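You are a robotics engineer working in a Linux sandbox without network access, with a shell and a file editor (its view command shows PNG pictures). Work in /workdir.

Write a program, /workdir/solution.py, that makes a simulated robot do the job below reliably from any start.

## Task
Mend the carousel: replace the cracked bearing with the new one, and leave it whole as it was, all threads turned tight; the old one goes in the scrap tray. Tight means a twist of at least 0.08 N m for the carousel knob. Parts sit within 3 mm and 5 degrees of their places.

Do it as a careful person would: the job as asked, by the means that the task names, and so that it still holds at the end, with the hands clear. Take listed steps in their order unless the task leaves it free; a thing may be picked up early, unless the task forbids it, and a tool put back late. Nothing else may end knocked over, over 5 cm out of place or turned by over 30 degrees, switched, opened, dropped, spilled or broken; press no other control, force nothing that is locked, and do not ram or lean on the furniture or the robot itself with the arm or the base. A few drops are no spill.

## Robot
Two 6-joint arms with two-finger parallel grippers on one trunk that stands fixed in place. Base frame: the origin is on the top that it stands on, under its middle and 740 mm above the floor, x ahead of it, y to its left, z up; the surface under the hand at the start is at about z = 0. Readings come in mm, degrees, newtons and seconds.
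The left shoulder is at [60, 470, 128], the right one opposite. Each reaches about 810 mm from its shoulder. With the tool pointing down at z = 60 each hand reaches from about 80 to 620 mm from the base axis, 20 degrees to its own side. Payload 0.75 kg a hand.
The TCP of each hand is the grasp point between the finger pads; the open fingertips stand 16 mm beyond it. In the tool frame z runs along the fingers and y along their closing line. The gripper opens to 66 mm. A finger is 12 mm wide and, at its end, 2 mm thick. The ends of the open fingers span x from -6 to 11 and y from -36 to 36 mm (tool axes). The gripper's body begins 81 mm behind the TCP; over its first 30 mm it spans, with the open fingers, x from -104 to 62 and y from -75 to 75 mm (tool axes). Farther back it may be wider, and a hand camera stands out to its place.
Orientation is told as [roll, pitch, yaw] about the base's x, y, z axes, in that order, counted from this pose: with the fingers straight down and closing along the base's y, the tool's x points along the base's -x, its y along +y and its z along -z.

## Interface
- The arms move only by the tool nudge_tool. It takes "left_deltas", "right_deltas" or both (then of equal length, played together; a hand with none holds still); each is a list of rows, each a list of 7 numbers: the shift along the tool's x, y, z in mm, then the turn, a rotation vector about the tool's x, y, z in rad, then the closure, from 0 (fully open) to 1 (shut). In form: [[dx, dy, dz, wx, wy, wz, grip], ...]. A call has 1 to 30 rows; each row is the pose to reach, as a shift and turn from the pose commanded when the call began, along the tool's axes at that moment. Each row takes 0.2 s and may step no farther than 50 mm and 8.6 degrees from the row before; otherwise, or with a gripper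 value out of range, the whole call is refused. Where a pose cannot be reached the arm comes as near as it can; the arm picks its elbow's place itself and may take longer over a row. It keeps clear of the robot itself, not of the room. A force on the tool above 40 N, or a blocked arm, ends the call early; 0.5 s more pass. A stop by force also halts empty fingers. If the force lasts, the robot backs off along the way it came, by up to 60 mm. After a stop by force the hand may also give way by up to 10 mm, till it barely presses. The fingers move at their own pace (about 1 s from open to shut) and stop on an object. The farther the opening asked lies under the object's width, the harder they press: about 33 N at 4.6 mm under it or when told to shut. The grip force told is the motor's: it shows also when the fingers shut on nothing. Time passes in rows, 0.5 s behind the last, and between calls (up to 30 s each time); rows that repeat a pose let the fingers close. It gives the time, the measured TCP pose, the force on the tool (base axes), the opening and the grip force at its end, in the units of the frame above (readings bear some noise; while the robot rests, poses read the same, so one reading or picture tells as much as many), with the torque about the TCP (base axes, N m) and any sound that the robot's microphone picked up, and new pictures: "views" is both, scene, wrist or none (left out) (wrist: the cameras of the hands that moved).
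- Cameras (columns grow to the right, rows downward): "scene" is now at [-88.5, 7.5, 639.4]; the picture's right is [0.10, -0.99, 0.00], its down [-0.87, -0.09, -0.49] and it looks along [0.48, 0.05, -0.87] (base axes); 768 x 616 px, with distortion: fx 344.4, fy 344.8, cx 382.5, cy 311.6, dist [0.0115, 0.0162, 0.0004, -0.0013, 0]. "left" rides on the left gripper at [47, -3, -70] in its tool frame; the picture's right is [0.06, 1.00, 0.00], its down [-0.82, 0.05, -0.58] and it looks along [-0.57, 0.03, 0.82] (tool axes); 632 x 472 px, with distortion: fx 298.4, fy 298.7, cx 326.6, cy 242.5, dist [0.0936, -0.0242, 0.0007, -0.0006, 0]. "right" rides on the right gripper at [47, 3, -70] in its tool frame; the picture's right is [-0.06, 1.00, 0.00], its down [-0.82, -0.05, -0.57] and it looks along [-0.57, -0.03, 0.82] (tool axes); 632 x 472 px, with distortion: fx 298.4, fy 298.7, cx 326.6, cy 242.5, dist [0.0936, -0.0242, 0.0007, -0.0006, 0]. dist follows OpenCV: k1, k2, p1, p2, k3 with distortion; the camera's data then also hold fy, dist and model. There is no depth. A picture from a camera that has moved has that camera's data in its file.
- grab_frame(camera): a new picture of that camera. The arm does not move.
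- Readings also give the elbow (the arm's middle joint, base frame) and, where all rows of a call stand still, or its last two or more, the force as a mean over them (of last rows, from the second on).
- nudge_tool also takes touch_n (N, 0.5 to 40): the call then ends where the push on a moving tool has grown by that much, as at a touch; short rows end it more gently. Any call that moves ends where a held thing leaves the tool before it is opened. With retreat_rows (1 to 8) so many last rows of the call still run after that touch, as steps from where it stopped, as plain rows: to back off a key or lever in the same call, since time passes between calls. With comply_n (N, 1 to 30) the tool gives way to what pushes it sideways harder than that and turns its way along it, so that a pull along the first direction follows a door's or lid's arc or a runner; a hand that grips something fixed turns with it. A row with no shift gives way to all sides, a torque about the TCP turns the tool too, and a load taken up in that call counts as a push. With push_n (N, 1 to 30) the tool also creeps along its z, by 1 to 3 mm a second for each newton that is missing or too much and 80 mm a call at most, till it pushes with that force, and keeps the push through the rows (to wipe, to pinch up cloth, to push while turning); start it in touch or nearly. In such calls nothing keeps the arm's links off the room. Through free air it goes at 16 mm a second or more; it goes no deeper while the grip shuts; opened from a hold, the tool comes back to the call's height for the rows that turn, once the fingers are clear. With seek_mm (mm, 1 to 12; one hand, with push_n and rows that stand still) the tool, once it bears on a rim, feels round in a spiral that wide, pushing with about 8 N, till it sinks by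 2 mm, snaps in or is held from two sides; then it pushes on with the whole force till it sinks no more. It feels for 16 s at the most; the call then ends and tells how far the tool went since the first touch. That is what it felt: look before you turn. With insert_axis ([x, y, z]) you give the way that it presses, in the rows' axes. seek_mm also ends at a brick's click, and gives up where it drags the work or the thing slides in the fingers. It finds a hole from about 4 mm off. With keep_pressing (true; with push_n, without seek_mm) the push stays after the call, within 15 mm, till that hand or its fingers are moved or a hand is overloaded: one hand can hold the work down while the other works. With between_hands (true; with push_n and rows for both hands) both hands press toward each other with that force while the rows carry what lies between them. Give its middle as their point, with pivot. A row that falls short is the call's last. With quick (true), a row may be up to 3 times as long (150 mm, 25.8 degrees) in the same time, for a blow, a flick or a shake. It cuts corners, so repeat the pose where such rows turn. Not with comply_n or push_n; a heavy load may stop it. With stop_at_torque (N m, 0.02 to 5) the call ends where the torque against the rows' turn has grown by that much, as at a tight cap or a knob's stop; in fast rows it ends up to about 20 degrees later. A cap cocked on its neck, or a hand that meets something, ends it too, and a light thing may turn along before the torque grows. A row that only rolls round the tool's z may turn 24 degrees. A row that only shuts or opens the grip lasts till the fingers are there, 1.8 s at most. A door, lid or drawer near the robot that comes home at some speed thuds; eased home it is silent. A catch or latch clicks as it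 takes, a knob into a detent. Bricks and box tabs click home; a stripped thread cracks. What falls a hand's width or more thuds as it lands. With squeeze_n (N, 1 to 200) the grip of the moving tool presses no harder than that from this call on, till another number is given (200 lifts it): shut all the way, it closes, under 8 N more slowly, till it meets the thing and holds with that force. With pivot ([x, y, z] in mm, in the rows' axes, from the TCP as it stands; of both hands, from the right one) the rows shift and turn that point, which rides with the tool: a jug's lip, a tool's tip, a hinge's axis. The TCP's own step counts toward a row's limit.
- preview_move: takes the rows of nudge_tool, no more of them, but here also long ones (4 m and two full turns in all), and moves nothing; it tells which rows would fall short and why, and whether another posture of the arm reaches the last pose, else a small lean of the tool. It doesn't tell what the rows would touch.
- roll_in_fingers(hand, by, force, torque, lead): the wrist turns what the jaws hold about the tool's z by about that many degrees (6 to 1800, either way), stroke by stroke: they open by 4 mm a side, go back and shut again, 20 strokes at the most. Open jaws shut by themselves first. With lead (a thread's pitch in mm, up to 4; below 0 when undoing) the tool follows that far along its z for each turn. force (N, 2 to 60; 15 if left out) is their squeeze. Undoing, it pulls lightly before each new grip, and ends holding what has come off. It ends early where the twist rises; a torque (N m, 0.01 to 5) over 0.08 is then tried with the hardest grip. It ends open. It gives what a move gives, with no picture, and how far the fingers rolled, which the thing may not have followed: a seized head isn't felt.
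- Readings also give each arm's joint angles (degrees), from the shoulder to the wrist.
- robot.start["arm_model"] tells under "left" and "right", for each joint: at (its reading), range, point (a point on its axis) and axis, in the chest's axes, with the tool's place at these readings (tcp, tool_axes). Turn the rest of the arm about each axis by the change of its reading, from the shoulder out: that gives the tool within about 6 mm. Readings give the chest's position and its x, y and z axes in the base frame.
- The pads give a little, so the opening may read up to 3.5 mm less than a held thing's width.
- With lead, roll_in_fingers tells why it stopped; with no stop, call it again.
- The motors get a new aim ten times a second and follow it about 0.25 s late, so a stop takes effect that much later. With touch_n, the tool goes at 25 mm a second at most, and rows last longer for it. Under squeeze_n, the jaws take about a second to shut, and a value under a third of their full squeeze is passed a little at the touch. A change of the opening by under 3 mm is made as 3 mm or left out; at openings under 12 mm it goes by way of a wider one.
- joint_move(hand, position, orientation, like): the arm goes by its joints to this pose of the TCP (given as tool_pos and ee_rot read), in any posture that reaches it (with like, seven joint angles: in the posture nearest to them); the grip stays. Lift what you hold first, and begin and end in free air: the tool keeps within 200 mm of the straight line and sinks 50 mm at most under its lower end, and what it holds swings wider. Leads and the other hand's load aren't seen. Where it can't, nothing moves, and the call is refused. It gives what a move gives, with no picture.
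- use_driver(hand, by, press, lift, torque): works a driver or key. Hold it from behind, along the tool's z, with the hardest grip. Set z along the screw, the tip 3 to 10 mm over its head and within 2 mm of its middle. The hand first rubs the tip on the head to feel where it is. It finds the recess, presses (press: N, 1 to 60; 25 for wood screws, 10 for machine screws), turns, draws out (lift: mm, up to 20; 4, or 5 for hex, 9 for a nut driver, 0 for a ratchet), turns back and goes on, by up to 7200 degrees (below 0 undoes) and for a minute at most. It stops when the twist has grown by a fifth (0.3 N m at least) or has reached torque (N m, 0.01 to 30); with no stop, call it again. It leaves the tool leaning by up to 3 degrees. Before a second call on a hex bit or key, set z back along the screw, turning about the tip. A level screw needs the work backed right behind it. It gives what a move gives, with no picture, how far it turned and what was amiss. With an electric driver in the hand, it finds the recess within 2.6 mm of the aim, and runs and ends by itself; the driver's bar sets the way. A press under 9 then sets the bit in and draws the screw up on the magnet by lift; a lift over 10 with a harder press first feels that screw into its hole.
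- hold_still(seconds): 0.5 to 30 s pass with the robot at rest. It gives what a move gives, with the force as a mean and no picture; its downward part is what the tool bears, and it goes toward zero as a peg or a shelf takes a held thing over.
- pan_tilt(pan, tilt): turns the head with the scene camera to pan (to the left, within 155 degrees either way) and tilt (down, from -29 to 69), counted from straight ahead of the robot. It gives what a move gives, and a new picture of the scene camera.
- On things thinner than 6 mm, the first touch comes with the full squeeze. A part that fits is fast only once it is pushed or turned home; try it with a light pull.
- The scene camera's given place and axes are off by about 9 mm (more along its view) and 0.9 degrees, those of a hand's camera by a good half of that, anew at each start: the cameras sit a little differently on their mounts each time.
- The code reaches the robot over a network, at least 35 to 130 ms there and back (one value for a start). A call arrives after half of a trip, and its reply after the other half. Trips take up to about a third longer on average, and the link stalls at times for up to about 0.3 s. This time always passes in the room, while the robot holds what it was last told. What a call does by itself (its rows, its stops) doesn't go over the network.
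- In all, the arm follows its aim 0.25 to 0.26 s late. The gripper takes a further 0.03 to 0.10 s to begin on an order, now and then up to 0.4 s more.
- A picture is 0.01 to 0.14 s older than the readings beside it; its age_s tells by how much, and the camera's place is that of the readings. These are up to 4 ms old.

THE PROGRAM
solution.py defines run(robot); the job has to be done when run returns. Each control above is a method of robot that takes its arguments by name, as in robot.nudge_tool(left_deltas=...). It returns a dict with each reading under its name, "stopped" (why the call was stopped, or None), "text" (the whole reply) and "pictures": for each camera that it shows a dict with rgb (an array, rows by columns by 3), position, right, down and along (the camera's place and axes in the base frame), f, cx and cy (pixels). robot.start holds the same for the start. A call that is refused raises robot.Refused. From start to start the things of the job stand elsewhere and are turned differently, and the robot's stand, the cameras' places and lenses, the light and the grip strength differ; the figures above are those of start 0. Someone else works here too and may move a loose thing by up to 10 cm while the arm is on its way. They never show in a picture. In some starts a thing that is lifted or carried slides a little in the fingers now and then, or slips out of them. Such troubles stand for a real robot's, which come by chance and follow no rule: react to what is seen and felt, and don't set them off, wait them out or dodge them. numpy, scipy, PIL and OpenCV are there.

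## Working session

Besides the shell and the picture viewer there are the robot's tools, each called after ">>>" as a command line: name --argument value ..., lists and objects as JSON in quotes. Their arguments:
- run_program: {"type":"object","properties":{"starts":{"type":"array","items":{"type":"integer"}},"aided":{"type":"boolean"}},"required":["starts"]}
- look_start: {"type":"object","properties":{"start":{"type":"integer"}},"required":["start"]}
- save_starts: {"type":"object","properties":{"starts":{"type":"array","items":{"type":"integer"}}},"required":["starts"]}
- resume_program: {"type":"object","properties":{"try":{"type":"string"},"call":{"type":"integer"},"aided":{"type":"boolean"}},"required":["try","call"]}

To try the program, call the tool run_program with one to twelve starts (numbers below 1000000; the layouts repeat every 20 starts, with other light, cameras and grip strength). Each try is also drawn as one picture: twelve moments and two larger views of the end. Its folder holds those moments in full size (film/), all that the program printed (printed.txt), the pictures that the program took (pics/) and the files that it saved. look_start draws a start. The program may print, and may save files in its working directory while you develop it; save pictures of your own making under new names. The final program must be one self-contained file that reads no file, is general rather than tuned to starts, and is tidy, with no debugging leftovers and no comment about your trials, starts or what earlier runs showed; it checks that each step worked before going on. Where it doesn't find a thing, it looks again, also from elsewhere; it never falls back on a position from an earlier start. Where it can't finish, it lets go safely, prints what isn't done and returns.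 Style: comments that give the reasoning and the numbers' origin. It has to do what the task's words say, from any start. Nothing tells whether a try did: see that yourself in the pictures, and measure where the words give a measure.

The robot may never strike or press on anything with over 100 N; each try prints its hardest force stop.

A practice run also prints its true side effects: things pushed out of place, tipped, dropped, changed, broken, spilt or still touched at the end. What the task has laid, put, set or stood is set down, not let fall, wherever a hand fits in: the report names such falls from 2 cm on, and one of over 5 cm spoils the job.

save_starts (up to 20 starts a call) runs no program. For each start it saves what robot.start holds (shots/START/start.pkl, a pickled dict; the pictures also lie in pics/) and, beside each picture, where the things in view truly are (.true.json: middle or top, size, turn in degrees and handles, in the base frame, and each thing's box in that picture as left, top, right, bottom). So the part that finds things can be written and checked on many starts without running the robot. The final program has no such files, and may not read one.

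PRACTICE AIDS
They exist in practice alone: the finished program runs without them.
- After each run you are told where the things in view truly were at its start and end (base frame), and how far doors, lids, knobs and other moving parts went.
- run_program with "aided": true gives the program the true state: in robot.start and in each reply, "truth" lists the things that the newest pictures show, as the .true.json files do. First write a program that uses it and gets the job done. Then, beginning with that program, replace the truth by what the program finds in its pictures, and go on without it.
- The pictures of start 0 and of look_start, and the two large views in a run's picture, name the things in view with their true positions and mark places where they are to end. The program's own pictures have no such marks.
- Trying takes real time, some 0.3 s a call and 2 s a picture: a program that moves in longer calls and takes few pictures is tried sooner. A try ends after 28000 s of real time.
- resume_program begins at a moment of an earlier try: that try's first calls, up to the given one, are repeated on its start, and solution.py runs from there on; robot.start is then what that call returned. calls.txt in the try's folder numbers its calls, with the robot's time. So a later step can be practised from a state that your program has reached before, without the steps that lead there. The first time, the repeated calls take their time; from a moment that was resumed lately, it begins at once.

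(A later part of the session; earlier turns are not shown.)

```bash
cd /workdir && cat final/c*.py
```

```text
# ---------------------------------------------------------------- seeing

class View:
    """A picture and the pose of its camera (axes: right, down, along)."""

    def __init__(self, picture):
        self.rgb = np.ascontiguousarray(picture["rgb"][:, :, :3])
        axes = nearest_rotation([picture["right"], picture["down"], picture["along"]])
        self.camera = Pose(picture["position"], axes.T)
        self.focal = np.array([picture["f"], picture.get("fy", picture["f"])], float)
        self.centre = np.array([picture["cx"], picture["cy"]], float)
        self.dist = np.array(picture.get("dist", np.zeros(5)), float)
        # The lens blurs light, not grey values: only in linear light does an edge keep its place.
        self.light = cv2.GaussianBlur((self.rgb.astype(np.float32) / 255) ** 2.2, (0, 0), 0.7)
        self.free = np.zeros(self.rgb.shape[:2], np.uint8)  # 1 where the robot is not in the way
        self.free[4:-4, 4:-4] = 1
        self.maps = []

    def project(self, points):
        c = self.camera.into(points)
        x, y = np.moveaxis(np.clip(c[..., :2] / np.maximum(c[..., 2:], 1), -30, 30), -1, 0)
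        k1, k2, p1, p2, k3 = self.dist
        r2 = np.minimum(x * x + y * y, 2.5)  # the lens's formula holds only as far as the corners
        gain = 1 + r2 * (k1 + r2 * (k2 + r2 * k3))
        return self.centre + self.focal * np.stack([x * gain + 2 * p1 * x * y + p2 * (r2 + 2 * x * x),
                                                    y * gain + 2 * p2 * x * y + p1 * (r2 + 2 * y * y)], -1)

    def at_height(self, pixels, z):
        matrix = np.array([[self.focal[0], 0, self.centre[0]], [0, self.focal[1], self.centre[1]], [0, 0, 1]])
        xy = cv2.undistortPoints(np.asarray(pixels, float).reshape(-1, 1, 2), matrix, self.dist).reshape(-1, 2)
        rays = np.c_[xy, np.ones(len(xy))] @ self.camera.R.T
        return self.camera.p + rays * ((z - self.camera.p[2]) / np.minimum(rays[:, 2:], -1e-3))

    def sample(self, image, pixels, how=cv2.INTER_LINEAR):
        return cv2.remap(image, np.ascontiguousarray(pixels, np.float32), None, how, borderMode=cv2.BORDER_REPLICATE)

    def shows(self, points):
        return self.sample(self.free, self.project(points)[:, None], cv2.INTER_NEAREST)[:, 0] > 0

    def block(self, corners, margin):
        """Marks the convex body with these corners as in the way."""
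        part = np.linspace(0, 1, 9)[:, None, None, None]
        points = (corners[:, None] * part + corners[None] * (1 - part)).reshape(-1, 3)
        points = points[self.camera.into(points)[:, 2] > 8]
        if len(points):
            hull = cv2.convexHull(np.round(self.project(points)).astype(np.int32))
            cv2.fillConvexPoly(self.free, hull, 0)
            cv2.polylines(self.free, [hull], True, 0, 2 * margin)

    def edges(self, pixels, normals, reach):
        """The likeliest edge within reach of each pixel along its normal: its offset and its contrast."""
        steps = np.arange(-reach - 1.5, reach + 1.6, 0.5)
        along = np.c_[normals[:, 1], -normals[:, 0]][:, None]
        line = pixels[:, None] + steps[:, None] * normals[:, None]
        light = sum(self.sample(self.light, line + s * along) for s in (-1, 0, 1)) / 3
        slope = np.linalg.norm(light[:, 2:] - light[:, :-2], axis=2)
        left, mid, right = slope[:, :-2], slope[:, 1:-1], slope[:, 2:]
        # Grain grows with the root of the light, so that is what a slope is measured against.
        contrast = 100 * mid / np.sqrt(light[:, 2:-2].mean(2) + 0.01) * ((mid > left) & (mid >= right))
        offset = steps[2:-2] + 0.25 * (left - right) / np.minimum(left - 2 * mid + right, -1e-9)
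        best = (np.minimum(contrast, 15) * np.exp(-(steps[2:-2] / reach) ** 2)).argmax(1)
        rows = np.arange(len(best))
        return np.clip(offset[rows, best], -reach, reach), contrast[rows, best]

    def match(self, pixels, normals, reach):
        """For every shift within reach, the share of an outline that then lies on edges running its way."""
        pad = 250
        if not self.maps:
            grey = cv2.GaussianBlur(np.sqrt(self.light + 0.01), (0, 0), 0.7)
            gx, gy = cv2.Sobel(grey, -1, 1, 0), cv2.Sobel(grey, -1, 0, 1)
            slopes = [np.linalg.norm(gx * np.cos(a) + gy * np.sin(a), axis=2) for a in np.arange(8) * np.pi / 8]
            for k in range(8):
                # Strong edges count no more than clear ones; what is hidden counts a little.
                m = cv2.GaussianBlur(np.clip((slopes[k] - slopes[k - 4]) / 0.15, 0, 1).astype(np.float32), (0, 0), 0.8)
                self.maps.append(np.pad(np.where(self.free > 0, m, 0.25), pad, constant_values=0.25))
        ways = np.round(np.arctan2(normals[:, 1], normals[:, 0]) * 8 / np.pi).astype(int) % 8
        corners, size = np.round(pixels).astype(int) + pad - reach, 2 * reach + 1
        return sum(self.maps[k][y:y + size, x:x + size] for (x, y), k in zip(corners, ways)) / len(ways)


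class Fit:
    """Lays the outline of shapes that share one axis on the edges in a picture.

    stack: (shape, height of its foot). pose: a guess. spread: the covariance of that guess.
    others: (shape, pose) of what may stand in front. The results are pose, quality (the share of the
    outline that lies on edges) and weight (the inverse covariance that the picture alone gives).
    """

    def __init__(self, view, stack, pose, spread, others=()):
        self.view, self.stack, self.pose, self.others = view, stack, pose, list(others)
        self.prior, self.moved = np.linalg.inv(spread), np.zeros(6)
        self.weight, self.quality = np.zeros((6, 6)), 0.0
        self.search(spread)
        for reach in (5, 4, 3, 2, 2):
            self.refine(reach)
        self.spread = np.linalg.inv(self.weight + self.prior)

    def outline(self):
        """The visible points of the outline, about three pixels apart, their pixels and normals."""
        view, eye = self.view, self.view.camera.p
        bodies = [(shape, self.pose.raised(h)) for shape, h in self.stack]
        rows = []
        for shape, pose in bodies:
            contour = shape.contour(pose.into(eye), 3 * norm(pose.raised(shape.height / 2).p - eye) / view.focal[0])
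            rows.append(np.c_[pose.out_of(contour[:, :3]), contour[:, 3:] @ pose.R.T])
        rows = np.vstack(rows)
        rows = rows[view.shows(rows[:, :3])]
        for shape, pose in bodies + self.others:
            rows = rows[~shape.hides(pose.into(eye), pose.into(rows[:, :3]))]
        pixels = view.project(rows[:, :3])
        along = unit(view.project(rows[:, :3] + 0.1 * rows[:, 3:]) - pixels)
        return rows[:, :3], pixels, np.c_[-along[:, 1], along[:, 0]]

    def slopes(self, points):
        """How the points' pixels change with a shift and with a turn about the foot."""
        pixels = self.view.project(points)
        shift = np.stack([self.view.project(points + 0.01 * e) - pixels for e in np.eye(3)], -1) / 0.01
        return np.concatenate([shift, np.cross((points - self.pose.p)[:, None], shift)], -1)

    def move(self, change):
        self.pose = self.pose.moved(change)
        self.moved += change

    def search(self, spread):
        """Tries all likely shifts and sizes of the outline in the picture, and moves to the best."""
        points, pixels, normals = self.outline()
        if len(points) < 15:
            return
        slopes = self.slopes(points)
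        scatter = slopes.mean(0) @ spread @ slopes.mean(0).T + 4 * np.eye(2)
        reach = int(min(3 * np.sqrt(scatter.diagonal().max()), 120))
        shifts = np.stack(np.meshgrid(*[np.arange(-reach, reach + 1)] * 2), -1)
        unlikely = np.einsum("ijk,kl,ijl->ij", shifts, np.linalg.inv(scatter), shifts)
        sight, arms = points.mean(0) - self.view.camera.p, pixels - pixels.mean(0)
        size = min(np.sqrt(sight @ spread[:3, :3] @ sight) / (sight @ sight), 0.12)
        best = (-np.inf, 0 * arms)
        for s in np.linspace(-2, 2, 2 * min(int(size * np.linalg.norm(arms, axis=1).mean()), 6) + 3):
            score = self.view.match(pixels + arms * s * size, normals, reach) - 0.01 * (unlikely + s * s)
            if score.max() > best[0]:
                best = (score.max(), arms * s * size + shifts.reshape(-1, 2)[score.argmax()])
        J = slopes.reshape(-1, 6)
        self.move(np.linalg.solve(J.T @ J / len(points) + self.prior, J.T @ best[1].ravel() / len(points)))

    def refine(self, reach):
        points, pixels, normals = self.outline()
        self.quality = 0.0
        if len(points) < 15:
            return
        offset, contrast = self.view.edges(pixels, normals, reach)
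        J = np.einsum("ni,nij->nj", normals, self.slopes(points))
        change = np.zeros(6)
        for _ in range(5):
            # Neighbouring points err alike, so each counts as if it were off by a whole pixel.
            trust = np.clip((contrast - 1) / 5, 0, 1) / (1 + ((offset - J @ change) / (0.3 * reach)) ** 2) ** 2
            self.weight = J.T @ (J * trust[:, None])
            change = np.linalg.solve(self.weight + self.prior, J.T @ (trust * offset) - self.prior @ self.moved)
        self.move(change)
        self.quality = float(np.mean((abs(offset - J @ change) < 0.8) & (contrast > 2.5)))


def best_fit(view, stack, guess, spread, others=()):
    """A fit tries shifts and sizes, but only small leans: if it ends poorly, it starts again from leaning guesses."""
    best = Fit(view, stack, guess, spread, others)
    middle = Pose(guess.raised(stack[-1][1] / 2 + stack[-1][0].height / 2).p)
    variances, axes = np.linalg.eigh(spread[3:, 3:])
    for lean in (sign * 1.3 * np.sqrt(v) * axis for v, axis in zip(variances, axes.T) for sign in (-1, 1)):
        if best.quality < 0.7 and norm(np.cross(lean, guess.axis)) > np.radians(1.5):
            leaning = middle.moved(np.r_[0, 0, 0, lean]) @ middle.inverse() @ guess
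            best = max(best, Fit(view, stack, leaning, spread, others), key=lambda fit: fit.quality)
    return best
```

```bash
cd /workdir && cat final/d*.py
```

```text
# ---------------------------------------------------------------- an arm

class Trouble(Exception):
    """A step did not work."""


class FellShort(Trouble):
    """The robot found no joints for a row."""


TCP = Pose([0, 0, 0])
JOINTS = [0, 1, 3, 4, 5, 6]  # the readings list seven joints; the third is not fitted to these arms
FULL_OPENING = 66.0
FINGERTIP = np.array([3.9, 0, 15.6])
STIFFNESS = 1000 * np.array([43, 230, 240, 10, 100, 10])  # N mm per radian, from the joints' lag under a load
# The corners of a body that encloses one finger, from its inner face.
FINGER = np.array([(9.2, 0, 15.6), (-1.4, 0, 15.6), (23, 27, -48), (23, 27, -65), (-16, 0, -65), (-16, 27, -65)])


class Arm:
    """Moves an arm in true coordinates.

    The true joints differ from the read ones by offsets, which are learnt from the hand's camera. The read
    joints trail the command by their sag and, in the way that they last moved, by their friction (play);
    both are learnt from the readings and added to the command.
    """

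    def __init__(self, robot, hand):
        self.robot, self.hand = robot, hand
        model = robot.start["arm_model"][hand]
        chest = Pose(robot.start["chest position"], nearest_rotation(robot.start["chest axes"]).T)
        self.at, self.range = np.radians(model["at"])[JOINTS], np.radians(model["range"])[JOINTS]
        self.pivots = chest.out_of(np.array(model["point"])[JOINTS])
        self.axes = unit(np.array(model["axis"])[JOINTS]) @ chest.R.T
        self.home = chest @ Pose(model["tcp"], nearest_rotation(model["tool_axes"]).T)
        self.shoulder, self.roll_sense = self.pivots[1], np.sign(self.axes[5] @ self.home.axis)
        self.offsets = np.zeros(6)
        self.lag = np.radians([[0, -0.8, -0.65, 0, -0.2, 0], [0.3, 0.5, 0.45, 0.2, 0.15, 0.3]]).T  # sag, play
        self.lag_spread = np.array([np.diag(np.radians([sag, 0.1]) ** 2) for sag in (0.05, 0.3, 0.3, 0.05, 0.3, 0.05)])
        self.way, self.closure, self.load = np.zeros(6), 0.0, None
        self.aim, self.sent = None, None  # the true joints last aimed at, and the command that was sent for them
        self.take(robot.start)
        self.told_mount = self.forward(self.read).inverse() @ View(robot.start["pictures"][hand]).camera
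        self.mount = self.first_mount = self.told_mount

    # Kinematics.

    def chain(self, joints):
        """The tool's pose at these joints, and each joint's axis and pivot."""
        frame, axes, pivots = TCP, [], []
        for axis, pivot, angle in zip(self.axes, self.pivots, joints - self.at):
            axes.append(frame.R @ axis)
            pivots.append(frame.out_of(pivot))
            R = turn(axis * angle)
            frame = frame @ Pose(pivot - R @ pivot, R)
        return frame @ self.home, np.array(axes), np.array(pivots)

    def forward(self, joints):
        return self.chain(joints)[0]

    def inverse(self, target, near, held=TCP, spin=False):
        """The joints that bring a frame held in the tool to the target; with spin, turned any way about its axis.

        The two rolling joints of the wrist stay as near as they can to where they are asked, which settles
        the spin and keeps them calm where they line up.
        """
        joints, stay = near.copy(), np.diag([0, 0, 0, 4, 0, 4])
        for _ in range(40):
            tool, axes, pivots = self.chain(joints)
            pose = tool @ held
            miss = pose.way_to_axis(target) if spin else pose.way_to(target)
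            turning = axes - spin * np.outer(axes @ pose.axis, pose.axis)
            J = np.vstack([np.cross(axes, pose.p - pivots).T, 200 * turning.T, stay])  # a radian counts as 200 mm
            step = np.linalg.solve(J.T @ J + np.eye(6), J.T @ np.r_[miss[:3], 200 * miss[3:], stay @ (near - joints)])
            joints += step / max(1, abs(step).max() / 0.3)
            if abs(step).max() < 1e-5:
                break
        return joints

    def bearing_of(self, point):
        return np.arctan2(*(point - self.shoulder)[1::-1])

    def facing(self, point, tilt, roll=0.0):
        """A tool pose in the arm's own plane: fingers down, then raised outward by tilt, the camera underneath."""
        return Pose(point, turn(self.bearing_of(point) * UP) @ turn(-np.radians(tilt) * Y) @ TOOL_DOWN
                    @ turn(np.radians(roll) * UP))

    def solve(self, target, held=TCP, spin=False, roll=0.0):
        """True joints for a pose, the elbow up; None if it is out of reach."""
        swing = self.at[0] + self.axes[0, 2] * (self.bearing_of(target.p) - self.bearing_of(self.pivots[4]))
        near = np.r_[swing, np.radians([0, 70, 0, 70, roll * self.roll_sense])]
        joints = self.inverse(target, near, held, spin)
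        miss = (self.forward(joints) @ held).way_to_axis(target)
        inside = abs(joints - self.offsets - self.range.mean(1)) < np.diff(self.range).ravel() / 2 - np.radians(3)
        return joints if norm(miss[:3]) < 0.3 and norm(miss[3:]) < 0.005 and inside.all() else None

    # Readings.

    @property
    def joints(self):
        return self.read + self.offsets

    @property
    def tool(self):
        return self.forward(self.joints)

    @property
    def roll(self):
        return np.degrees(self.aim[5]) * self.roll_sense

    def take(self, reply):
        """Keeps a reply's readings. The tool's pose is told more finely than the joints, so it refines them."""
        told = Pose(reply[self.hand + "_tool_pos"],
                    Rotation.from_euler("xyz", reply[self.hand + "_ee_rot"], degrees=True).as_matrix() @ TOOL_DOWN)
        self.read = self.inverse(told, np.radians(reply[self.hand + "_joint angles"])[JOINTS])
        self.opening = reply[self.hand + "_gripper_width"]
        self.twist = -told.axis @ reply[self.hand + "_ft_torque"]
        return reply

    # Motion.

    def anchor(self, joints):
        """Goes to these joints by an absolute command, so that the command is known from then on."""
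        sent, like = joints - self.offsets + self.lag[:, 0], np.zeros(7)
        command, like[JOINTS] = self.forward(sent), np.degrees(sent)
        angles = Rotation.from_matrix(command.R @ TOOL_DOWN).as_euler("xyz", degrees=True)
        self.take(self.robot.joint_move(hand=self.hand, position=command.p.tolist(), orientation=angles.tolist(),
                                        like=like.tolist()))
        self.aim, self.sent = joints.copy(), sent

    def send(self, rows, **options):
        """Plays rows. A call that ends early leaves the command where the hand is."""
        rows = [[*map(float, row), self.closure] for row in rows]
        reply = self.take(self.robot.nudge_tool(**{self.hand + "_deltas": rows}, **options))
        if reply["stopped"] or "out of reach" in reply["text"]:
            self.aim, self.sent, self.way = self.joints, self.read.copy(), np.zeros(6)
            if not reply["stopped"]:
                raise FellShort(f"the {self.hand} arm fell short of a pose")
            if "stop_at_torque" not in options:
                raise Trouble(f"the {self.hand} arm was stopped: {reply['stopped']}")
        return reply

    def play(self, commands):
        """Commands these joints, one after the other, with rows between where a step is too long for one."""
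        rows = [self.sent]
        for command in commands:
            step = self.forward(rows[-1]).way_to(self.forward(command))
            count = int(max(norm(step[:3]) / 42, np.degrees(norm(step[3:])) / 7.5)) + 1
            rows += list(np.linspace(rows[-1], command, count + 1)[1:])
        for first in range(1, len(rows), 30):
            start = self.forward(self.sent).inverse()
            self.send([TCP.way_to(start @ self.forward(row)) for row in rows[first:first + 30]])
            self.sent = rows[first:first + 30][-1]

    def go(self, end, step=35.0, free=True):
        """Moves to these true joints, by about step mm a row; free: through free air."""
        if end is None:
            raise Trouble(f"a pose is out of the {self.hand} arm's reach")
        try:
            self.follow(self.path(self.joints if free else self.aim, end, step), free)
        except FellShort:  # that may happen to a row in which the rolling joints line up exactly
            self.follow(self.path(self.joints, end, step), free)

    def path(self, start, end, step):
        """Straight in height and reach, on an arc about the shoulder."""
        rest = np.array([0, 1, 1, 1, 1, 1])
        whole = self.forward(start).way_to(self.forward(end))
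        turning = np.degrees(max(norm(whole[3:]), abs(end - start)[[0, 3, 5]].max()))
        count = int(np.ceil(1.6 * max(norm(whole[:3]) / step, turning / 6, 0.1)))
        a, b = self.forward(start * rest).p, self.forward(end * rest).p
        path = [start]
        for t in np.sin(np.arange(1, count + 1) / count * np.pi / 2) ** 2:  # easing in and out
            joints = start + t * (end - start)
            path.append(joints - joints * rest + self.inverse(Pose(a + t * (b - a), self.forward(joints * rest).R), joints * rest))
        return path

    def follow(self, path, free):
        """Commands a path of true joints with sag and play added; in free air, learns from where it ends."""
        aims, mark = [], path[0]
        for joints in path[1:]:
            moving = abs(joints - mark) > np.radians(0.05)
            self.way = np.where(moving, np.sign(joints - mark), self.way)
            mark = np.where(moving, joints, mark)
            aims.append(joints - self.offsets + self.lag[:, 0] + self.lag[:, 1] * self.way)
        self.aim = path[-1].copy()
        self.play(aims + aims[-1:])
        travel = np.ptp(path, axis=0)
        self.lag_spread[[1, 2, 4], 0, 0] += (0.015 * travel[1:3].sum()) ** 2  # the sag changes with the posture
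        self.lag_spread[:, 0, 0] += np.radians(0.02) ** 2
        telling = free & (travel > np.radians(0.7))
        telling[[3, 5]] &= abs(self.read[4]) > np.radians(25)  # lined up, the rolling joints stand in for each other
        for j in np.flatnonzero(telling):
            h, spread = np.array([1, self.way[j]]), self.lag_spread[j]
            gain = spread @ h / (h @ spread @ h + np.radians(0.12) ** 2)  # a joint lands within 0.12 degrees
            self.lag[j] += gain * np.clip(aims[-1][j] - self.read[j] - h @ self.lag[j], -0.015, 0.015)
            spread -= np.outer(gain, h @ spread)

    def settle(self, end, held=TCP, within=0.6):
        """Goes to these joints precisely. The joints stick in small steps, so each further try takes a run-up."""
        self.go(end)
        for attempt in range(6):
            miss = (self.tool @ held).way_to_axis(self.forward(end) @ held)
            if norm(miss[:3] * [1, 1, 0.4]) < within * (1 + 0.15 * attempt) and norm(miss[3:]) < np.radians(0.8):
                break
            back = self.inverse(self.forward(end) + 9 * UP, end) - end
            back[0] = np.radians(0.9) * (-self.way[0] or 1)
            self.follow([self.joints] + [end + back * t for t in (1, 1, 0.65, 0.35, 0.15, 0.05, 0)], True)

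    def lower(self, ground, held, heights):
        """Lowers a held thing through these heights over a pose until something holds it up. Returns the height
        at which it was held up, or None.

        The force reading is too rough for that; but a hand that is held up falls behind its aim, and
        3.5 mm (some 4 N) within three steps is more than sticking joints explain.
        """
        behind = [(self.tool.p - self.forward(self.aim).p)[2]]
        for height in heights:
            self.go(self.inverse(ground.raised(height), self.aim, held, spin=True), step=8, free=False)
            behind.append(ground.into((self.tool @ held).p)[2] - height)
            if behind[-1] > min(behind[-4:]) + 3.5:
                return height + behind[-1]
        return None

    def exert(self, joints, force):
        """Pushes with this force while held at these joints. A command straight into the work would also
        push sideways, about as hard; so each joint is wound up by just its share of the force."""
        tool, axes, pivots = self.chain(joints)
        self.go(joints + np.cross(axes, tool.out_of(FINGERTIP) - pivots) @ force / STIFFNESS, step=10, free=False)

    def relax(self):
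        """Commands the place where the hand is, so that it neither presses nor creeps."""
        end = self.read + self.lag[:, 0]
        count = int(norm(self.forward(self.sent).p - self.forward(end).p) / 15) + 1
        self.aim, self.way = self.joints, np.zeros(6)
        self.play(np.linspace(self.sent, end, count + 1)[1:])

    def roll_to(self, roll, pace=22, **options):
        """Turns the last joint alone, by pace degrees a row. Returns whether the call was stopped before its end."""
        degrees = roll - self.roll
        count = int(abs(degrees) / pace) + 1
        for rows in np.array_split(np.arange(count), (count + 29) // 30):
            angles = np.radians(degrees) / count * np.arange(1, len(rows) + 1)
            if self.send([[0, 0, 0, 0, 0, angle] for angle in angles], **options)["stopped"]:
                return True
            change = np.r_[np.zeros(5), angles[-1] * self.roll_sense]
            self.aim, self.sent = self.aim + change, self.sent + change
        return False

    def open_to(self, opening, **options):
        self.closure = float(np.clip(1 - opening / FULL_OPENING, 0, 1))
        self.send([np.zeros(6)], **options)

    # The hand's camera.

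    def look(self):
        view = View(self.send([np.zeros(6)], views="wrist")["pictures"][self.hand])
        view.camera = self.tool @ self.mount
        for side in (-1, 1):
            view.block(self.tool.out_of((FINGER + Y * self.opening / 2) * [1, side, 1]), 3)
        return view

    def find_fingertips(self):
        """The camera sits some mm off its told place: the fingertips in its picture tell where."""
        view = View(self.robot.grab_frame(camera=self.hand)["pictures"][self.hand])
        view.camera = self.told_mount
        fit = Fit(view, [(fingertips(FULL_OPENING), 0)], TCP, spread_of(5, 0.5))
        self.first_mount = self.mount = fit.pose.inverse() @ self.told_mount
        return fit.quality > 0.85

    # What Calibration needs: how far the joints and the camera's shift and turn are likely to be off.
    likely_errors = np.r_[np.radians([0.6, 0.5, 0.6, 2.5, 2, 3]), 0.3, 0.3, 0.3, np.radians([0.5, 0.5, 0.5])]

    def mount_with(self, errors):
        return Pose(FINGERTIP).moved(errors[6:]) @ Pose(-FINGERTIP) @ self.first_mount

    def camera_with(self, errors, read):
        return self.forward(read + errors[:6]) @ self.mount_with(errors)

    def adopt(self, errors):
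        self.offsets, self.mount = errors[:6], self.mount_with(errors)


class Head:
    """The scene camera."""

    likely_errors = np.r_[6, 6, 8, np.radians([0.6, 0.6, 0.6])]

    def __init__(self, robot):
        self.robot, self.errors, self.read = robot, np.zeros(6), None

    def look(self, pan=0, tilt=62):
        view = View(self.robot.pan_tilt(pan=pan, tilt=tilt)["pictures"]["scene"])
        self.read = view.camera
        view.camera = self.camera_with(self.errors, self.read)
        return view

    def camera_with(self, errors, read):
        return read @ TCP.moved(errors)

    def adopt(self, errors):
        self.errors = errors


class Calibration:
    """The carousel stands upright on the table and shows much outline: sightings of it, while it is still
    untouched, tell the errors of both arms and of the head, and bring all three into one frame."""

    def __init__(self, eyes, guess):
        self.eyes, self.guess, self.sightings = eyes, level(guess.p), []

    def add(self, eye, view, fit):
        """Returns the carousel's pose as all sightings so far give it."""
        both = np.kron(np.eye(2), view.camera.R)
        spread = np.linalg.inv(fit.weight + np.linalg.inv(spread_of(50, 20))) + spread_of(0.4, 0.15)
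        root = np.linalg.cholesky(np.linalg.inv(both.T @ spread @ both)).T
        self.sightings.append((self.eyes.index(eye), eye.read, view.camera.inverse() @ fit.pose, root))
        scales = [e.likely_errors for e in self.eyes] + [np.array([50, 50])]

        def unpack(x):
            *errors, shift = np.split(x * np.concatenate(scales), np.cumsum([len(s) for s in scales[:-1]]))
            return errors, Pose(self.guess + np.r_[shift, 0])

        def misses(x):
            errors, carousel = unpack(x)
            return np.concatenate([x] + [
                root @ seen.way_to_axis(self.eyes[i].camera_with(errors[i], read).inverse() @ carousel)
                for i, read, seen, root in self.sightings])

        self.result = least_squares(misses, np.zeros(sum(map(len, scales))))
        if self.result.cost > 10 * len(self.sightings):  # chance gives 2.5 for the five measures of each
            raise Trouble("the sightings of the carousel do not agree")
        errors, carousel = unpack(self.result.x)
        for e, found in zip(self.eyes, errors):
            e.adopt(found)
        return carousel
```

```bash
cd /workdir && cat final/e*.py
```

```text
# ---------------------------------------------------------------- the table as a whole

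CELL = 5.0
GRID = np.stack(np.meshgrid(np.arange(-100, 660, CELL), np.arange(-700, 700, CELL), [0.0], indexing="ij"), -1)[:, :, 0]


class Survey:
    """The table in a picture from high above it.

    tints: redness, blueness and brightness, as logarithms against the table's own colour, which cancels the light.
    """

    def __init__(self, view):
        self.view, self.pixels = view, view.project(GRID)
        light = np.log(view.light + 0.004)
        before_robot = (abs(GRID[..., 0] - 230) < 170) & (abs(GRID[..., 1]) < 330) & (view.sample(view.free, self.pixels) > 0)
        red, green, blue = np.moveaxis(light - np.median(view.sample(light, self.pixels)[before_robot], 0), -1, 0)
        self.tints = np.dstack([red - green, blue - green, green])

    def clearance(self):
        """For each cell of the grid, how far the bare table reaches round it."""
        smooth = cv2.GaussianBlur(self.tints, (0, 0), 1.5)
        # Sun and shade tint the table a little, and softly; things do so strongly, or have sharp edges.
        change = cv2.morphologyEx(smooth, cv2.MORPH_GRADIENT, np.ones((5, 5)))
        bare = (abs(smooth) < [0.25, 0.35, 1.6]).all(2) & (change < [0.12, 0.14, 0.4]).all(2) & (self.view.free > 0)
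        bare = self.view.sample(bare.astype(np.uint8), self.pixels, cv2.INTER_NEAREST)
        bare = cv2.morphologyEx(bare, cv2.MORPH_OPEN, np.ones((7, 7)))
        return CELL * cv2.distanceTransform(np.pad(bare, 1), cv2.DIST_L2, 5)[1:-1, 1:-1]

    def patches(self, thing, height):
        """Places where a patch of this thing's colour and size shows at this height, the likeliest first."""
        scatter = [0.12, 0.13, 0.45] + 0.2 * abs(thing.colour)
        likeness = np.exp(-0.5 * (((self.tints - thing.colour) / scatter) ** 2).sum(2)).astype(np.float32) * self.view.free
        above = self.view.sample(cv2.GaussianBlur(likeness, (0, 0), 1), self.view.project(GRID + height * UP))
        size = 0.6 * thing.shape.radius / CELL
        score = cv2.GaussianBlur(above, (0, 0), size) - cv2.GaussianBlur(above, (0, 0), 2.5 * size)
        peaks = np.argwhere((score == cv2.dilate(score, np.ones((9, 9)))) & (score > 0.05))
        return [GRID[i, j] for i, j in sorted(peaks, key=lambda p: -score[p[0], p[1]])[:6]]

    def find(self, thing, others=()):
        """The best fit of a thing among the patches of its colour, or None. others: the things whose places are known."""
        stack = thing.stack()
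        yaws = np.arange(0, np.pi, np.pi / 12) if thing.shape is TRAY else [0]
        spread = spread_of([thing.shape.radius / 5 + 2] * 2 + [6], [1, 1, 8])
        for place in self.patches(thing, min(0.7 * thing.shape.height, 55)):  # a carousel's colour is that of its dish
            if all(norm(level(place - other.pose.p)) > other.shape.radius for other in others):
                fit = max((Fit(self.view, stack, Pose(place, turn(yaw * UP)), spread) for yaw in yaws), key=lambda f: f.quality)
                if fit.quality > 0.45:
                    return fit
        return None
```

```bash
cd /workdir && cat final/f_job.py
```

```text
# ---------------------------------------------------------------- the job

SPINDLE_TOP = BASE.height
THREAD_START = 155.3  # the knob's foot when it rests on the stud's first turn
STROKE = 150  # the wrist rolls 170 degrees or more to either side
TRAVEL_HEIGHT = 215.0  # of the TCP: fingertips and load then pass over the whole carousel, which is 175 high
# The lowest corners of fingers, camera and gripper body, in the tool's frame.
HAND = np.array([(x, side * y, z) for side in (-1, 1) for x, y, z in
                 [(9, 36, 16), (16, 48, -16), (23, 60, -48), (64, 21, -58), (77, 21, -77), (62, 75, -81), (-30, 75, -81)]])


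class Job:
    def __init__(self, robot):
        self.head, self.arms = Head(robot), [Arm(robot, "left"), Arm(robot, "right")]
        self.old = Part("cracked bearing", BEARING, (0.31, -0.57, -1.0), seat=32, grip=10.5, width=34.3, tilt=45, squeeze=35)
        self.new = Part("new bearing", BEARING, (-0.17, 0.34, 0.8), seat=32, grip=10.5, width=34.3, tilt=45, squeeze=35)
        self.knob = Part("carousel knob", KNOB, (0.4, -1.3, -0.95), seat=149, grip=11, width=25.7, tilt=0)
        self.above = [Part("ring dish", DISH, (0.49, 0.47, -0.5), seat=48, grip=21, width=24.7, tilt=25),
                      Part("spacer sleeve", SPACER, (-0.07, 0.15, -2.0), seat=78, grip=22, width=16, tilt=25),
                      Part("earring disc", DISC, (-0.17, 0.25, -0.2), seat=112, grip=16, width=25.5, tilt=25),
                      Part("walnut collar", COLLAR, (0.39, -0.23, -1.7), seat=136, grip=9.5, width=27, tilt=25), self.knob]
        self.carousel = Carousel([self.old] + self.above, self.above[0].colour)
        self.tray = Thing("scrap tray", TRAY, (-0.28, 0.53, -1.05))
        self.things = [self.carousel, self.tray, self.old, self.new] + self.above
        self.clearance, self.spots = None, {}
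        self.calibrated = self.pressed = self.tight = False

    def standing(self, but=None):
        return [thing for thing in self.things if thing.pose is not None and thing is not but]

    def in_tray(self, part):
        return part in self.standing() and self.tray in self.standing() and (abs(self.tray.pose.into(part.pose.p)[:2]) < [55, 40]).all()

    # Getting about.

    def resting(self, arm):
        """Beside the table's middle, out of the other arm's way and of the scene camera's sight."""
        return arm.solve(arm.facing(arm.shoulder * [1, 1, 0] + [230, 0, 300], 0))

    def rest(self, *arms):
        for arm in arms:
            if norm(arm.tool.p - arm.forward(self.resting(arm)).p) > 30:
                self.travel(arm, self.resting(arm))

    def arms_for(self, thing):
        """Both arms, the one that is nearer to this thing first."""
        return sorted(self.arms, key=lambda arm: norm(level(thing.pose.p - arm.shoulder)))

    def use(self, arm):
        self.rest(*(other for other in self.arms if other is not arm))
        return arm

    def travel(self, arm, end):
        """Straight up, across above everything, and straight down."""
        if end is None:
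            raise Trouble(f"a place is out of the {arm.hand} arm's reach")
        for joints in (arm.joints, end):
            pose = arm.forward(joints)
            if pose.p[2] < TRAVEL_HEIGHT - 10:
                arm.go(arm.inverse(pose + (TRAVEL_HEIGHT - pose.p[2]) * UP, joints))
        arm.go(end)

    def stance(self, arm, place, held, thing):
        """Joints that hold a part upright at this place, from the side where the hand has room."""
        def room(joints):
            points = np.vstack([arm.forward(joints).out_of(HAND - back * UP) for back in (0, 45)])
            return min([12] + [np.maximum(np.linalg.norm(level(points - other.pose.p), axis=1) - other.shape.radius,
                                          points[:, 2] - other.shape.height).min() for other in self.standing(but=thing)])

        # Taken from the side that it was set down from, a part goes back on the spindle turned as it was.
        bearing = arm.bearing_of(place)
        best = 0 if thing.side is None else np.clip(np.degrees(thing.side - bearing), -60, 60)
        options = [(arm.solve(Pose(place, turn((bearing + np.radians(aside)) * UP)), held), abs(aside - best))
                   for aside in (best, 0, -20, 20, -40, 40, -60, 60)]
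        options = [(room(joints) - 0.03 * aside, joints) for joints, aside in options if joints is not None]
        if not options:
            raise Trouble(f"the {thing.name} is out of the {arm.hand} arm's reach")
        return max(options, key=lambda option: option[0])[1]

    def over_spindle(self, arm, held):
        self.travel(arm, arm.solve(self.carousel.pose.raised(SPINDLE_TOP + 15), held, spin=True))

    # Looking.

    def sight(self, arm, thing, spread):
        """Finds a thing that stands near its last place anew, with the hand's camera."""
        guess = Pose(thing.pose.p, turn_onto(thing.pose.axis, UP) @ thing.pose.R)
        view = arm.look()
        fit = Fit(view, thing.stack(), guess, spread, [(arm.load[0].shape, arm.tool @ arm.load[1])] if arm.load else [])
        if fit.quality < 0.5:
            thing.pose = None
            raise Trouble(f"the {thing.name} is not where it was")
        thing.pose = fit.pose
        return fit

    def overview(self, arm, thing):
        """Looks at a thing from above everything, before the hand goes down to it."""
        place, out = level(thing.pose.p) + TRAVEL_HEIGHT * UP, heading(arm.bearing_of(thing.pose.p))
        options = (arm.solve(arm.facing(place - back * out, tilt)) for back, tilt in ((70, 10), (100, 20), (130, 28), (30, 0)))
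        self.travel(arm, next((joints for joints in options if joints is not None), None))
        return self.sight(arm, thing, spread_of([8, 8, 1.5], [0.5, 0.5, 6]))

    def height_of(self, part, view):
        """The height of this part's foot on the spindle, if the picture shows it there."""
        axis, parts = self.carousel.pose, self.carousel.parts
        others = [(BASE, axis)] + [(other.shape, axis.raised(height)) for other, height in parts.items() if other is not part]
        fit = Fit(view, part.stack(), axis.raised(parts.get(part, part.seat)), spread_of([0.7, 0.7, 3], 0.5), others)
        return axis.into(fit.pose.p)[2] if fit.quality > 0.5 else None

    def holds(self, arm):
        return arm.load is not None and abs(arm.opening - arm.load[0].width) < 3

    def check_hold(self, arm, insist=True):
        """The held part's pose in the tool as the hand's camera shows it now: it may have slid in the fingers."""
        (part, held), view = arm.load, arm.look()
        if not self.holds(arm):
            raise Trouble(f"the {part.name} is not between the fingers")
        fit = Fit(view, part.stack(), arm.tool @ held, spread_of([0.7, 0.5, 0.7], [0.5, 1, 0.5], arm.tool.R))
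        slid = best_fit(view, part.stack(), arm.tool @ held, spread_of([4, 0.5, 4], [1, 5, 1], arm.tool.R))
        if slid.quality > fit.quality + 0.1:
            fit = slid
        if fit.quality > 0.4:
            arm.load = part, arm.tool.inverse() @ fit.pose
        elif insist:
            raise Trouble(f"the {part.name} does not sit in the fingers as it should")
        return arm.load[1]

    def views(self):
        """Pictures of the table for as long as more are wanted: the head's, then each hand's from high above."""
        self.rest(*self.arms)
        for pan, tilt in ((0, 62), (30, 55), (-30, 55)):
            yield self.head.look(pan, tilt)
        for arm in self.arms:
            for swing in np.radians([30, 65, 100]) * -np.sign(arm.shoulder[1]):
                self.travel(self.use(arm), arm.solve(arm.facing(level(arm.shoulder) + 280 * heading(swing) + 320 * UP, 0)))
                yield arm.look()

    def locate(self, thing):
        for view in self.views():
            fit = Survey(view).find(thing, [other for other in self.standing() if other is not self.tray or thing is not self.old])
            if fit is not None:
                thing.pose = Pose(level(fit.pose.p), fit.pose.R)
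                return
        raise Trouble(f"the {thing.name} is nowhere to be seen")

    def calibrate(self):
        for arm in self.arms:
            if not arm.find_fingertips():
                print(f"the {arm.hand} camera does not show the fingertips well")
        self.locate(self.carousel)
        self.rest(*self.arms)
        calibration, view = Calibration(self.arms + [self.head], self.carousel.pose), self.head.look()
        self.carousel.pose = calibration.add(self.head, view, Fit(view, self.carousel.stack(), self.carousel.pose, spread_of(20, 2)))
        main, other = self.arms_for(self.carousel)
        for arm in (other, main):
            spread, good = spread_of(15, 3), 0
            looks = [(110, 270, 20, 0), (90, 195, 45, 0), (100, 230, 30, 35), (100, 230, 30, -35)]
            for back, z, tilt, roll in looks + [(0, 240, 0, -100), (0, 240, 0, 100)] * (arm is main):
                place = self.carousel.pose.p + z * UP - back * heading(arm.bearing_of(self.carousel.pose.p))
                arm.go(arm.solve(arm.facing(place, tilt, roll), roll=roll))
                view = arm.look()
                fit = best_fit(view, self.carousel.stack(), self.carousel.pose, spread)
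                if fit.quality > 0.55:
                    self.carousel.pose, spread, good = calibration.add(arm, view, fit), spread_of(6, 1.5), good + 1
            if good < 3:
                raise Trouble(f"the {arm.hand} camera does not show the carousel")
            self.rest(arm)
        self.calibrated = True

    def take_stock(self):
        """Finds what is lost, and chooses where to lay the parts aside."""
        for thing in self.things:
            if thing.pose is None and thing not in self.carousel.parts and not self.back_on_spindle(thing):
                self.locate(thing)
        self.rest(*self.arms)
        self.clearance, self.spots = Survey(self.head.look()).clearance(), {}
        for part in sorted(self.above, key=lambda part: -part.shape.radius):
            if part in self.carousel.parts and self.old in self.carousel.parts:
                self.spots[part] = self.free_spot(self.arms_for(self.carousel)[0], part)

    def back_on_spindle(self, part):
        """A part that slips out over the spindle comes to rest on it."""
        seats = [other.seat for other in [self.new] + self.above]
        if not isinstance(part, Part) or seats.index(part.seat) != len(self.carousel.parts):
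            return False
        height = self.height_of(part, self.overview(self.use(self.arms_for(self.carousel)[0]), self.carousel).view)
        if height is not None:
            self.carousel.parts[part] = height if part is self.knob else part.seat
        return height is not None

    def free_spot(self, arm, part):
        """A place for a part that leaves room for it and the hand, there and on the way from the carousel."""
        spots, centre, shoulder = GRID[::2, ::2].reshape(-1, 3), level(self.carousel.pose.p), level(arm.shoulder)
        reach, bearing = np.linalg.norm(spots - shoulder, axis=1), np.arctan2(*(spots - shoulder).T[1::-1])
        beyond = np.linalg.norm(spots + 50 * unit(spots - shoulder), axis=1)  # the hand overhangs toward the post
        margins = [np.full(len(spots), 25.0), reach - 210, 500 - reach, spots[:, 0] + 30, beyond - 140]
        for t in np.linspace(1, 0.3, 8):
            r, a = t * reach + (1 - t) * norm(centre - shoulder), t * bearing + (1 - t) * arm.bearing_of(centre)
            passed = shoulder + r[:, None] * np.c_[np.cos(a), np.sin(a), 0 * a]
            room = map_coordinates(self.clearance, (passed - GRID[0, 0])[:, :2].T / CELL, order=1)
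            away = np.linalg.norm(passed - centre, axis=1) > 180  # nearer, the carousel itself is what the map shows
            margins.append(room - 70 if t == 1 else np.where(away, room - 45, 25))
        for back in (0, 65, 130):  # the hand's body lies toward the shoulder
            margins.append(np.linalg.norm(spots - back * unit(spots - shoulder) - centre, axis=1) - 150)
        for thing, place in [(thing, thing.pose.p) for thing in self.standing()] + list(self.spots.items()):
            margins.append(np.linalg.norm(level(spots - place), axis=1) - thing.shape.radius - max(part.shape.radius, 25) - 25)
        return spots[np.argmax(np.min(margins, 0) - 0.02 * np.linalg.norm(spots - centre, axis=1))]

    # Taking and putting.

    def reach_round(self, arm, part):
        """Brings the open fingers round a part, on the table or on the spindle. Returns the part's pose."""
        whole, seat = (self.carousel, self.carousel.parts[part]) if part in self.carousel.parts else (part, 0)
        arm.open_to(FULL_OPENING)
        self.overview(arm, whole)
        stance = self.stance(arm, whole.pose.raised(seat).p, part.held, whole)
        spread = spread_of([4, 4, 1.5], 0.5)
        for back, move in ((45, lambda joints: self.travel(arm, joints)), (15, arm.go)):
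            move(arm.inverse(whole.pose.raised(seat), stance, part.held + back * UP, spin=True))
            spread = self.sight(arm, whole, spread).spread + spread_of(1, 0.4)
        arm.settle(arm.inverse(whole.pose.raised(seat), stance, part.held, spin=True), part.held, within=0.8)
        return whole.pose.raised(seat)

    def grip(self, arm, part, pose, squeeze=None):
        """Shuts the fingers, which bring the part into their middle plane. Returns its pose in the tool."""
        arm.open_to(0, squeeze_n=squeeze or part.squeeze)
        if abs(arm.opening - part.width) > 2.5:
            raise Trouble(f"the fingers did not shut on the {part.name}")
        seen = arm.tool.inverse() @ pose
        return Pose(seen.p * [1, 0, 1], turn_onto(part.held.axis, unit(seen.axis * [1, 0, 1])) @ part.held.R)

    def let_go(self, arm, opening=FULL_OPENING):
        arm.relax()
        arm.load = None
        arm.open_to(opening)
        arm.go(arm.inverse(arm.tool.raised(-45), arm.joints))

    def lift(self, arm, pose, height):
        arm.go(arm.inverse(pose.raised(height), arm.aim, arm.load[1], spin=True), step=12, free=False)

    def pick_up(self, arm, part):
        held = self.grip(arm, part, self.reach_round(arm, part))
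        arm.load, part.pose, part.side = (part, held), None, None
        self.lift(arm, arm.tool @ held, 20)
        self.check_hold(arm)

    def pull_off(self, arm, part):
        pose = self.reach_round(arm, part)
        held = self.unscrew(arm) if part is self.knob else self.grip(arm, part, pose)
        if part is self.old:
            self.break_loose(arm)
        arm.load = part, held
        del self.carousel.parts[part]
        self.lift(arm, self.carousel.pose, SPINDLE_TOP + 15)
        self.check_hold(arm)

    def touch_down(self, arm, ground, held, complaint):
        arm.settle(arm.inverse(ground.raised(8), arm.aim, held, spin=True), held, within=2)
        if arm.lower(ground, held, np.arange(4, -14, -2)) is None:
            raise Trouble(complaint)

    def hold_down(self, arm):
        """Presses the base onto the table with the open fingertips, near its middle, where it cannot tip.
        Leaning this far back, the hand leaves room for the other one."""
        tips = Pose([9.2, 0, 15.6], TOOL_DOWN @ turn(np.radians(50) * Y))
        self.overview(arm, self.carousel)
        top = self.carousel.pose.raised(25) + -35 * heading(arm.bearing_of(self.carousel.pose.p))
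        self.travel(arm, arm.solve(top.raised(15), tips, spin=True))
        self.touch_down(arm, top, tips, "the fingers did not meet the base")
        arm.exert(arm.joints, -25 * UP)

    def break_loose(self, arm):
        """Pulls harder and harder until the held part gives, then no more."""
        joints, z = arm.joints, arm.tool.p[2]
        for force in range(4, 35, 2):
            arm.exert(joints, force * UP)
            if arm.tool.p[2] - z > 5:
                return arm.relax()
        raise Trouble("the cracked bearing does not come loose")

    def set_down(self, arm, place):
        part, held = arm.load
        stance = self.stance(arm, place, part.held, part)
        self.travel(arm, arm.inverse(Pose(place).raised(25), stance, held, spin=True))
        held = self.check_hold(arm, insist=False)
        self.touch_down(arm, Pose(place), held, f"the {part.name} did not meet the table")
        part.pose, part.side = Pose(level((arm.tool @ held).p)), np.arctan2(-arm.tool.R[0, 1], arm.tool.R[1, 1])
        self.spots.pop(part, None)
        self.let_go(arm)
        self.sight(arm, part, spread_of([4, 4, 1.5], 0.5))

    def lay_aside(self, part):
        arm = self.use(self.arms_for(self.carousel)[0])
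        self.pull_off(arm, part)
        self.set_down(arm, self.spots[part] if part in self.spots else self.free_spot(arm, part))

    def scrap(self, arm):
        """Lays the old bearing in the tray, with the fingers nearer upright so that the hand clears the rim."""
        self.overview(arm, self.tray)
        upright = Pose(arm.load[1].p, TOOL_DOWN @ turn(np.radians(25) * Y))
        floor = Pose(level(self.tray.pose.p) + (4 + 6) * UP)  # the floor's height, and the dip of the leaning bearing's edge
        self.travel(arm, arm.solve(floor.raised(45), upright, spin=True))
        self.check_hold(arm, insist=False)
        self.touch_down(arm, floor, upright, "the cracked bearing did not meet the tray's floor")
        self.old.pose = floor.raised(-6)
        self.let_go(arm, self.old.width + 9)
        arm.open_to(FULL_OPENING)
        self.sight(arm, self.old, spread_of([6, 6, 1.5], 0.5))

    # The spindle.

    def sway_in(self, arm):
        """A part that has caught on a chamfer slides in when it is pushed sideways, with less than the 4 N that
        would move the base. Returns whether it sank."""
        aim, z, out = arm.aim, arm.tool.p[2], heading(arm.bearing_of(arm.tool.p))
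        side = np.cross(UP, out)
        for push in (1.2 * side, -1.2 * side, 2.2 * side, -2.2 * side, -2.5 * out, 2.5 * out):
            arm.exert(aim, push - 1.5 * UP)
            if arm.tool.p[2] < z - 1.8:
                break
        arm.go(aim, step=8, free=False)
        return arm.tool.p[2] < z - 1.5

    def slide_down(self, arm, seat, margin):
        """Lowers the held part over the spindle: in short steps over the stud and the shoulder under it (at 148 mm),
        and again near the seat. Returns whether it came to rest no more than margin above that."""
        axis, held = self.carousel.pose, self.check_hold(arm)
        arm.settle(arm.inverse(axis.raised(SPINDLE_TOP + 4), arm.aim, held, spin=True), held, within=0.8)
        heights = np.r_[np.arange(SPINDLE_TOP, 140, -2.5), np.arange(138, seat, -7)]
        heights = iter(np.r_[heights[heights > seat + 3], seat + np.arange(2, -13, -2)])
        while (foot := arm.lower(axis, held, heights)) is not None:
            if foot < seat + margin or not self.sway_in(arm):
                return foot < seat + margin
        return False

    def press_home(self, arm):
        """The bearing is a tight fit."""
        arm.exert(arm.joints, -26 * UP)
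        self.pressed = True

    def put_on(self, part):
        goal = self.carousel.pose.raised(SPINDLE_TOP + 15)
        arm = self.use(max(self.arms_for(part), key=lambda arm: arm.solve(goal, part.held, spin=True) is not None))
        # The spindle is looked at first, from where the hand will be: a held dish or disc would hide it.
        self.overview(arm, self.carousel)
        self.over_spindle(arm, part.held)
        self.sight(arm, self.carousel, spread_of([1.5, 1.5, 1], 0.4))
        self.pick_up(arm, part)
        self.over_spindle(arm, arm.load[1])
        if part is self.knob:
            return self.start_thread(arm)
        if not self.slide_down(arm, part.seat, 4 if part is self.new else 2):
            raise Trouble(f"the {part.name} does not go onto the spindle")
        if part is self.new:
            self.press_home(arm)
        self.carousel.parts[part] = part.seat
        self.let_go(arm)
        height = self.height_of(part, self.sight(arm, self.carousel, spread_of([3, 3, 1.5], 0.5)).view)
        if height is None:
            del self.carousel.parts[part]
            raise Trouble(f"the {part.name} is not on its seat")

    # The knob's thread.

    def comes_off(self, arm):
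        """Pulls on the held knob with less than the 12 N that the base weighs, and no harder than it takes to be sure."""
        joints, z = arm.joints, arm.tool.p[2]
        for force in (3.5, 6, 8.5):
            arm.exert(joints, force * UP)
            rise = arm.tool.p[2] - z
            if not 0.5 < rise < 3.5:
                break
        if 0.5 < rise < 3.5:
            arm.exert(joints, -2 * UP)
        arm.relax()
        return rise >= 3.5

    def regrip(self, arm, roll, squeeze):
        """Takes the knob anew at this roll, centred by the camera: off centre, a stroke would walk the base about."""
        arm.open_to(50)
        arm.roll_to(roll)
        height = self.height_of(self.knob, self.sight(arm, self.carousel, spread_of([3, 3, 1.5], 0.5)).view)
        if height is None:
            del self.carousel.parts[self.knob]
            raise Trouble("the knob is not on the spindle")
        self.carousel.parts[self.knob] = height
        pose = self.carousel.pose.raised(height)
        arm.settle(arm.inverse(pose, arm.aim, self.knob.held, spin=True), self.knob.held, within=0.7)
        held = self.grip(arm, self.knob, pose, squeeze)
        arm.relax()
        return held

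    def unscrew(self, arm):
        """Returns the knob's pose in the tool once it is off its thread. That takes some seven turns."""
        for _ in range(14):
            held = self.regrip(arm, STROKE, 30)
            arm.roll_to(-STROKE)
            if self.comes_off(arm):
                return held
        raise Trouble("the knob does not come off")

    def start_thread(self, arm):
        """Turns the held knob onto the stud, and keeps hold of it until it stays on against a pull."""
        for _ in range(4):
            arm.roll_to(-STROKE)
            self.slide_down(arm, THREAD_START, 2.5)  # if it rests a little high, the turn may still bring it in
            if arm.roll_to(STROKE, pace=11, stop_at_torque=0.1):  # binding so soon, it is cocked
                arm.roll_to(-STROKE)
            arm.relax()
            if not self.comes_off(arm):
                self.carousel.parts[self.knob] = THREAD_START - 1
                return self.let_go(arm)
            self.lift(arm, self.carousel.pose, SPINDLE_TOP + 15)
        raise Trouble("the knob's thread does not catch")

    def tighten(self, arm):
        """Turns the knob down, and then on in small steps until the twist stays well over the 0.08 N m asked.
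        The fingers would slip at about 0.22 N m, which spares the thread."""
        self.reach_round(arm, self.knob)
        friction, squeeze = [], 22
        for _ in range(14):
            self.regrip(arm, -STROKE, squeeze)
            if not arm.roll_to(STROKE, pace=11, stop_at_torque=0.1):
                friction.append(arm.twist)
                continue
            if self.carousel.parts[self.knob] > self.knob.seat + 2.5:  # a stroke takes it down by 0.8 mm
                self.lay_aside(self.knob)
                raise Trouble("the knob was cocked on its thread")
            twists = [0, 0]
            for _ in range(11):
                arm.roll_to(arm.roll + 1.5)
                twists.append(arm.twist - np.median(friction or 0.06))
                if min(twists[-3:]) > 0.125:
                    self.tight = True
                    return self.let_go(arm)
            squeeze += 4
        raise Trouble("the knob does not get tight")

    # The whole.

    def clear_hands(self):
        """Brings both hands to rest, empty, from wherever a step has left them."""
        for arm in sorted(self.arms, key=self.holds):
            if arm.aim is not None:
                if self.holds(arm):
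                    self.put_back(arm)
                elif arm.tool.p[2] < TRAVEL_HEIGHT - 10:
                    self.let_go(arm, arm.opening + 12)
                self.rest(arm)
            arm.load = None
            arm.anchor(self.resting(arm))
            arm.open_to(FULL_OPENING)

    def put_back(self, arm):
        part, held = arm.load
        foot = self.carousel.pose.into((arm.tool @ held).p)
        arm.relax()
        if norm(foot[:2]) < 10 and foot[2] < SPINDLE_TOP + 10:
            self.lift(arm, self.carousel.pose, SPINDLE_TOP + 15)
        self.set_down(arm, self.free_spot(arm, part))

    def mend(self):
        """Goes on from whatever is done already."""
        parts = self.carousel.parts
        while self.old in parts and len(parts) > 1:
            self.lay_aside(list(parts)[-1])
        if not self.in_tray(self.old):
            arm, other = self.arms_for(self.tray)
            if self.old in parts:
                self.hold_down(self.use(other))
                self.pull_off(arm, self.old)
                self.let_go(other)
                self.rest(other)
            else:
                self.pick_up(self.use(arm), self.old)
            self.scrap(arm)
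        main = self.arms_for(self.carousel)[0]
        if self.new in parts and not self.pressed:
            self.grip(main, self.new, self.reach_round(self.use(main), self.new))
            self.press_home(main)
            self.let_go(main)
        for part in ([self.new] + self.above)[len(parts):]:
            self.put_on(part)
        if not self.tight:
            self.tighten(self.use(main))

    def inspect(self):
        """A last look at the knob, which is down only if everything under it is, and into the tray."""
        height = self.height_of(self.knob, self.overview(self.use(self.arms_for(self.carousel)[0]), self.carousel).view)
        if height is None or height > self.knob.seat + 2:
            self.tight = False
            raise Trouble("the knob is not down")
        arm = self.use(self.arms_for(self.tray)[0])
        self.overview(arm, self.tray)
        self.sight(arm, self.old, spread_of([6, 6, 1.5], 0.5))
        if not self.in_tray(self.old):
            raise Trouble("the cracked bearing is not in the tray")
        self.rest(arm)

    def undone(self):
        steps = ["the cracked bearing is not in the scrap tray"] * (not self.in_tray(self.old))
        steps += [f"the {part.name} is not on the carousel" for part in [self.new] + self.above if part not in self.carousel.parts]
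        return steps + ["the knob is not turned tight on the mended carousel"] * (not self.tight)


def run(robot):
    job = Job(robot)
    for _ in range(12):
        try:
            job.clear_hands()
            if not job.calibrated:
                job.calibrate()
            job.take_stock()
            job.mend()
            job.inspect()
            print("The carousel is mended, and the cracked bearing is in the scrap tray.")
            return
        except (Trouble, robot.Refused) as trouble:
            print(f"Trouble: {trouble}.")
    for _ in range(3):
        try:
            job.clear_hands()
            break
        except (Trouble, robot.Refused) as trouble:
            print(f"Trouble: {trouble}.")
    print("Not done: " + "; ".join(job.undone() or ["the last check of the work"]) + ".")
```

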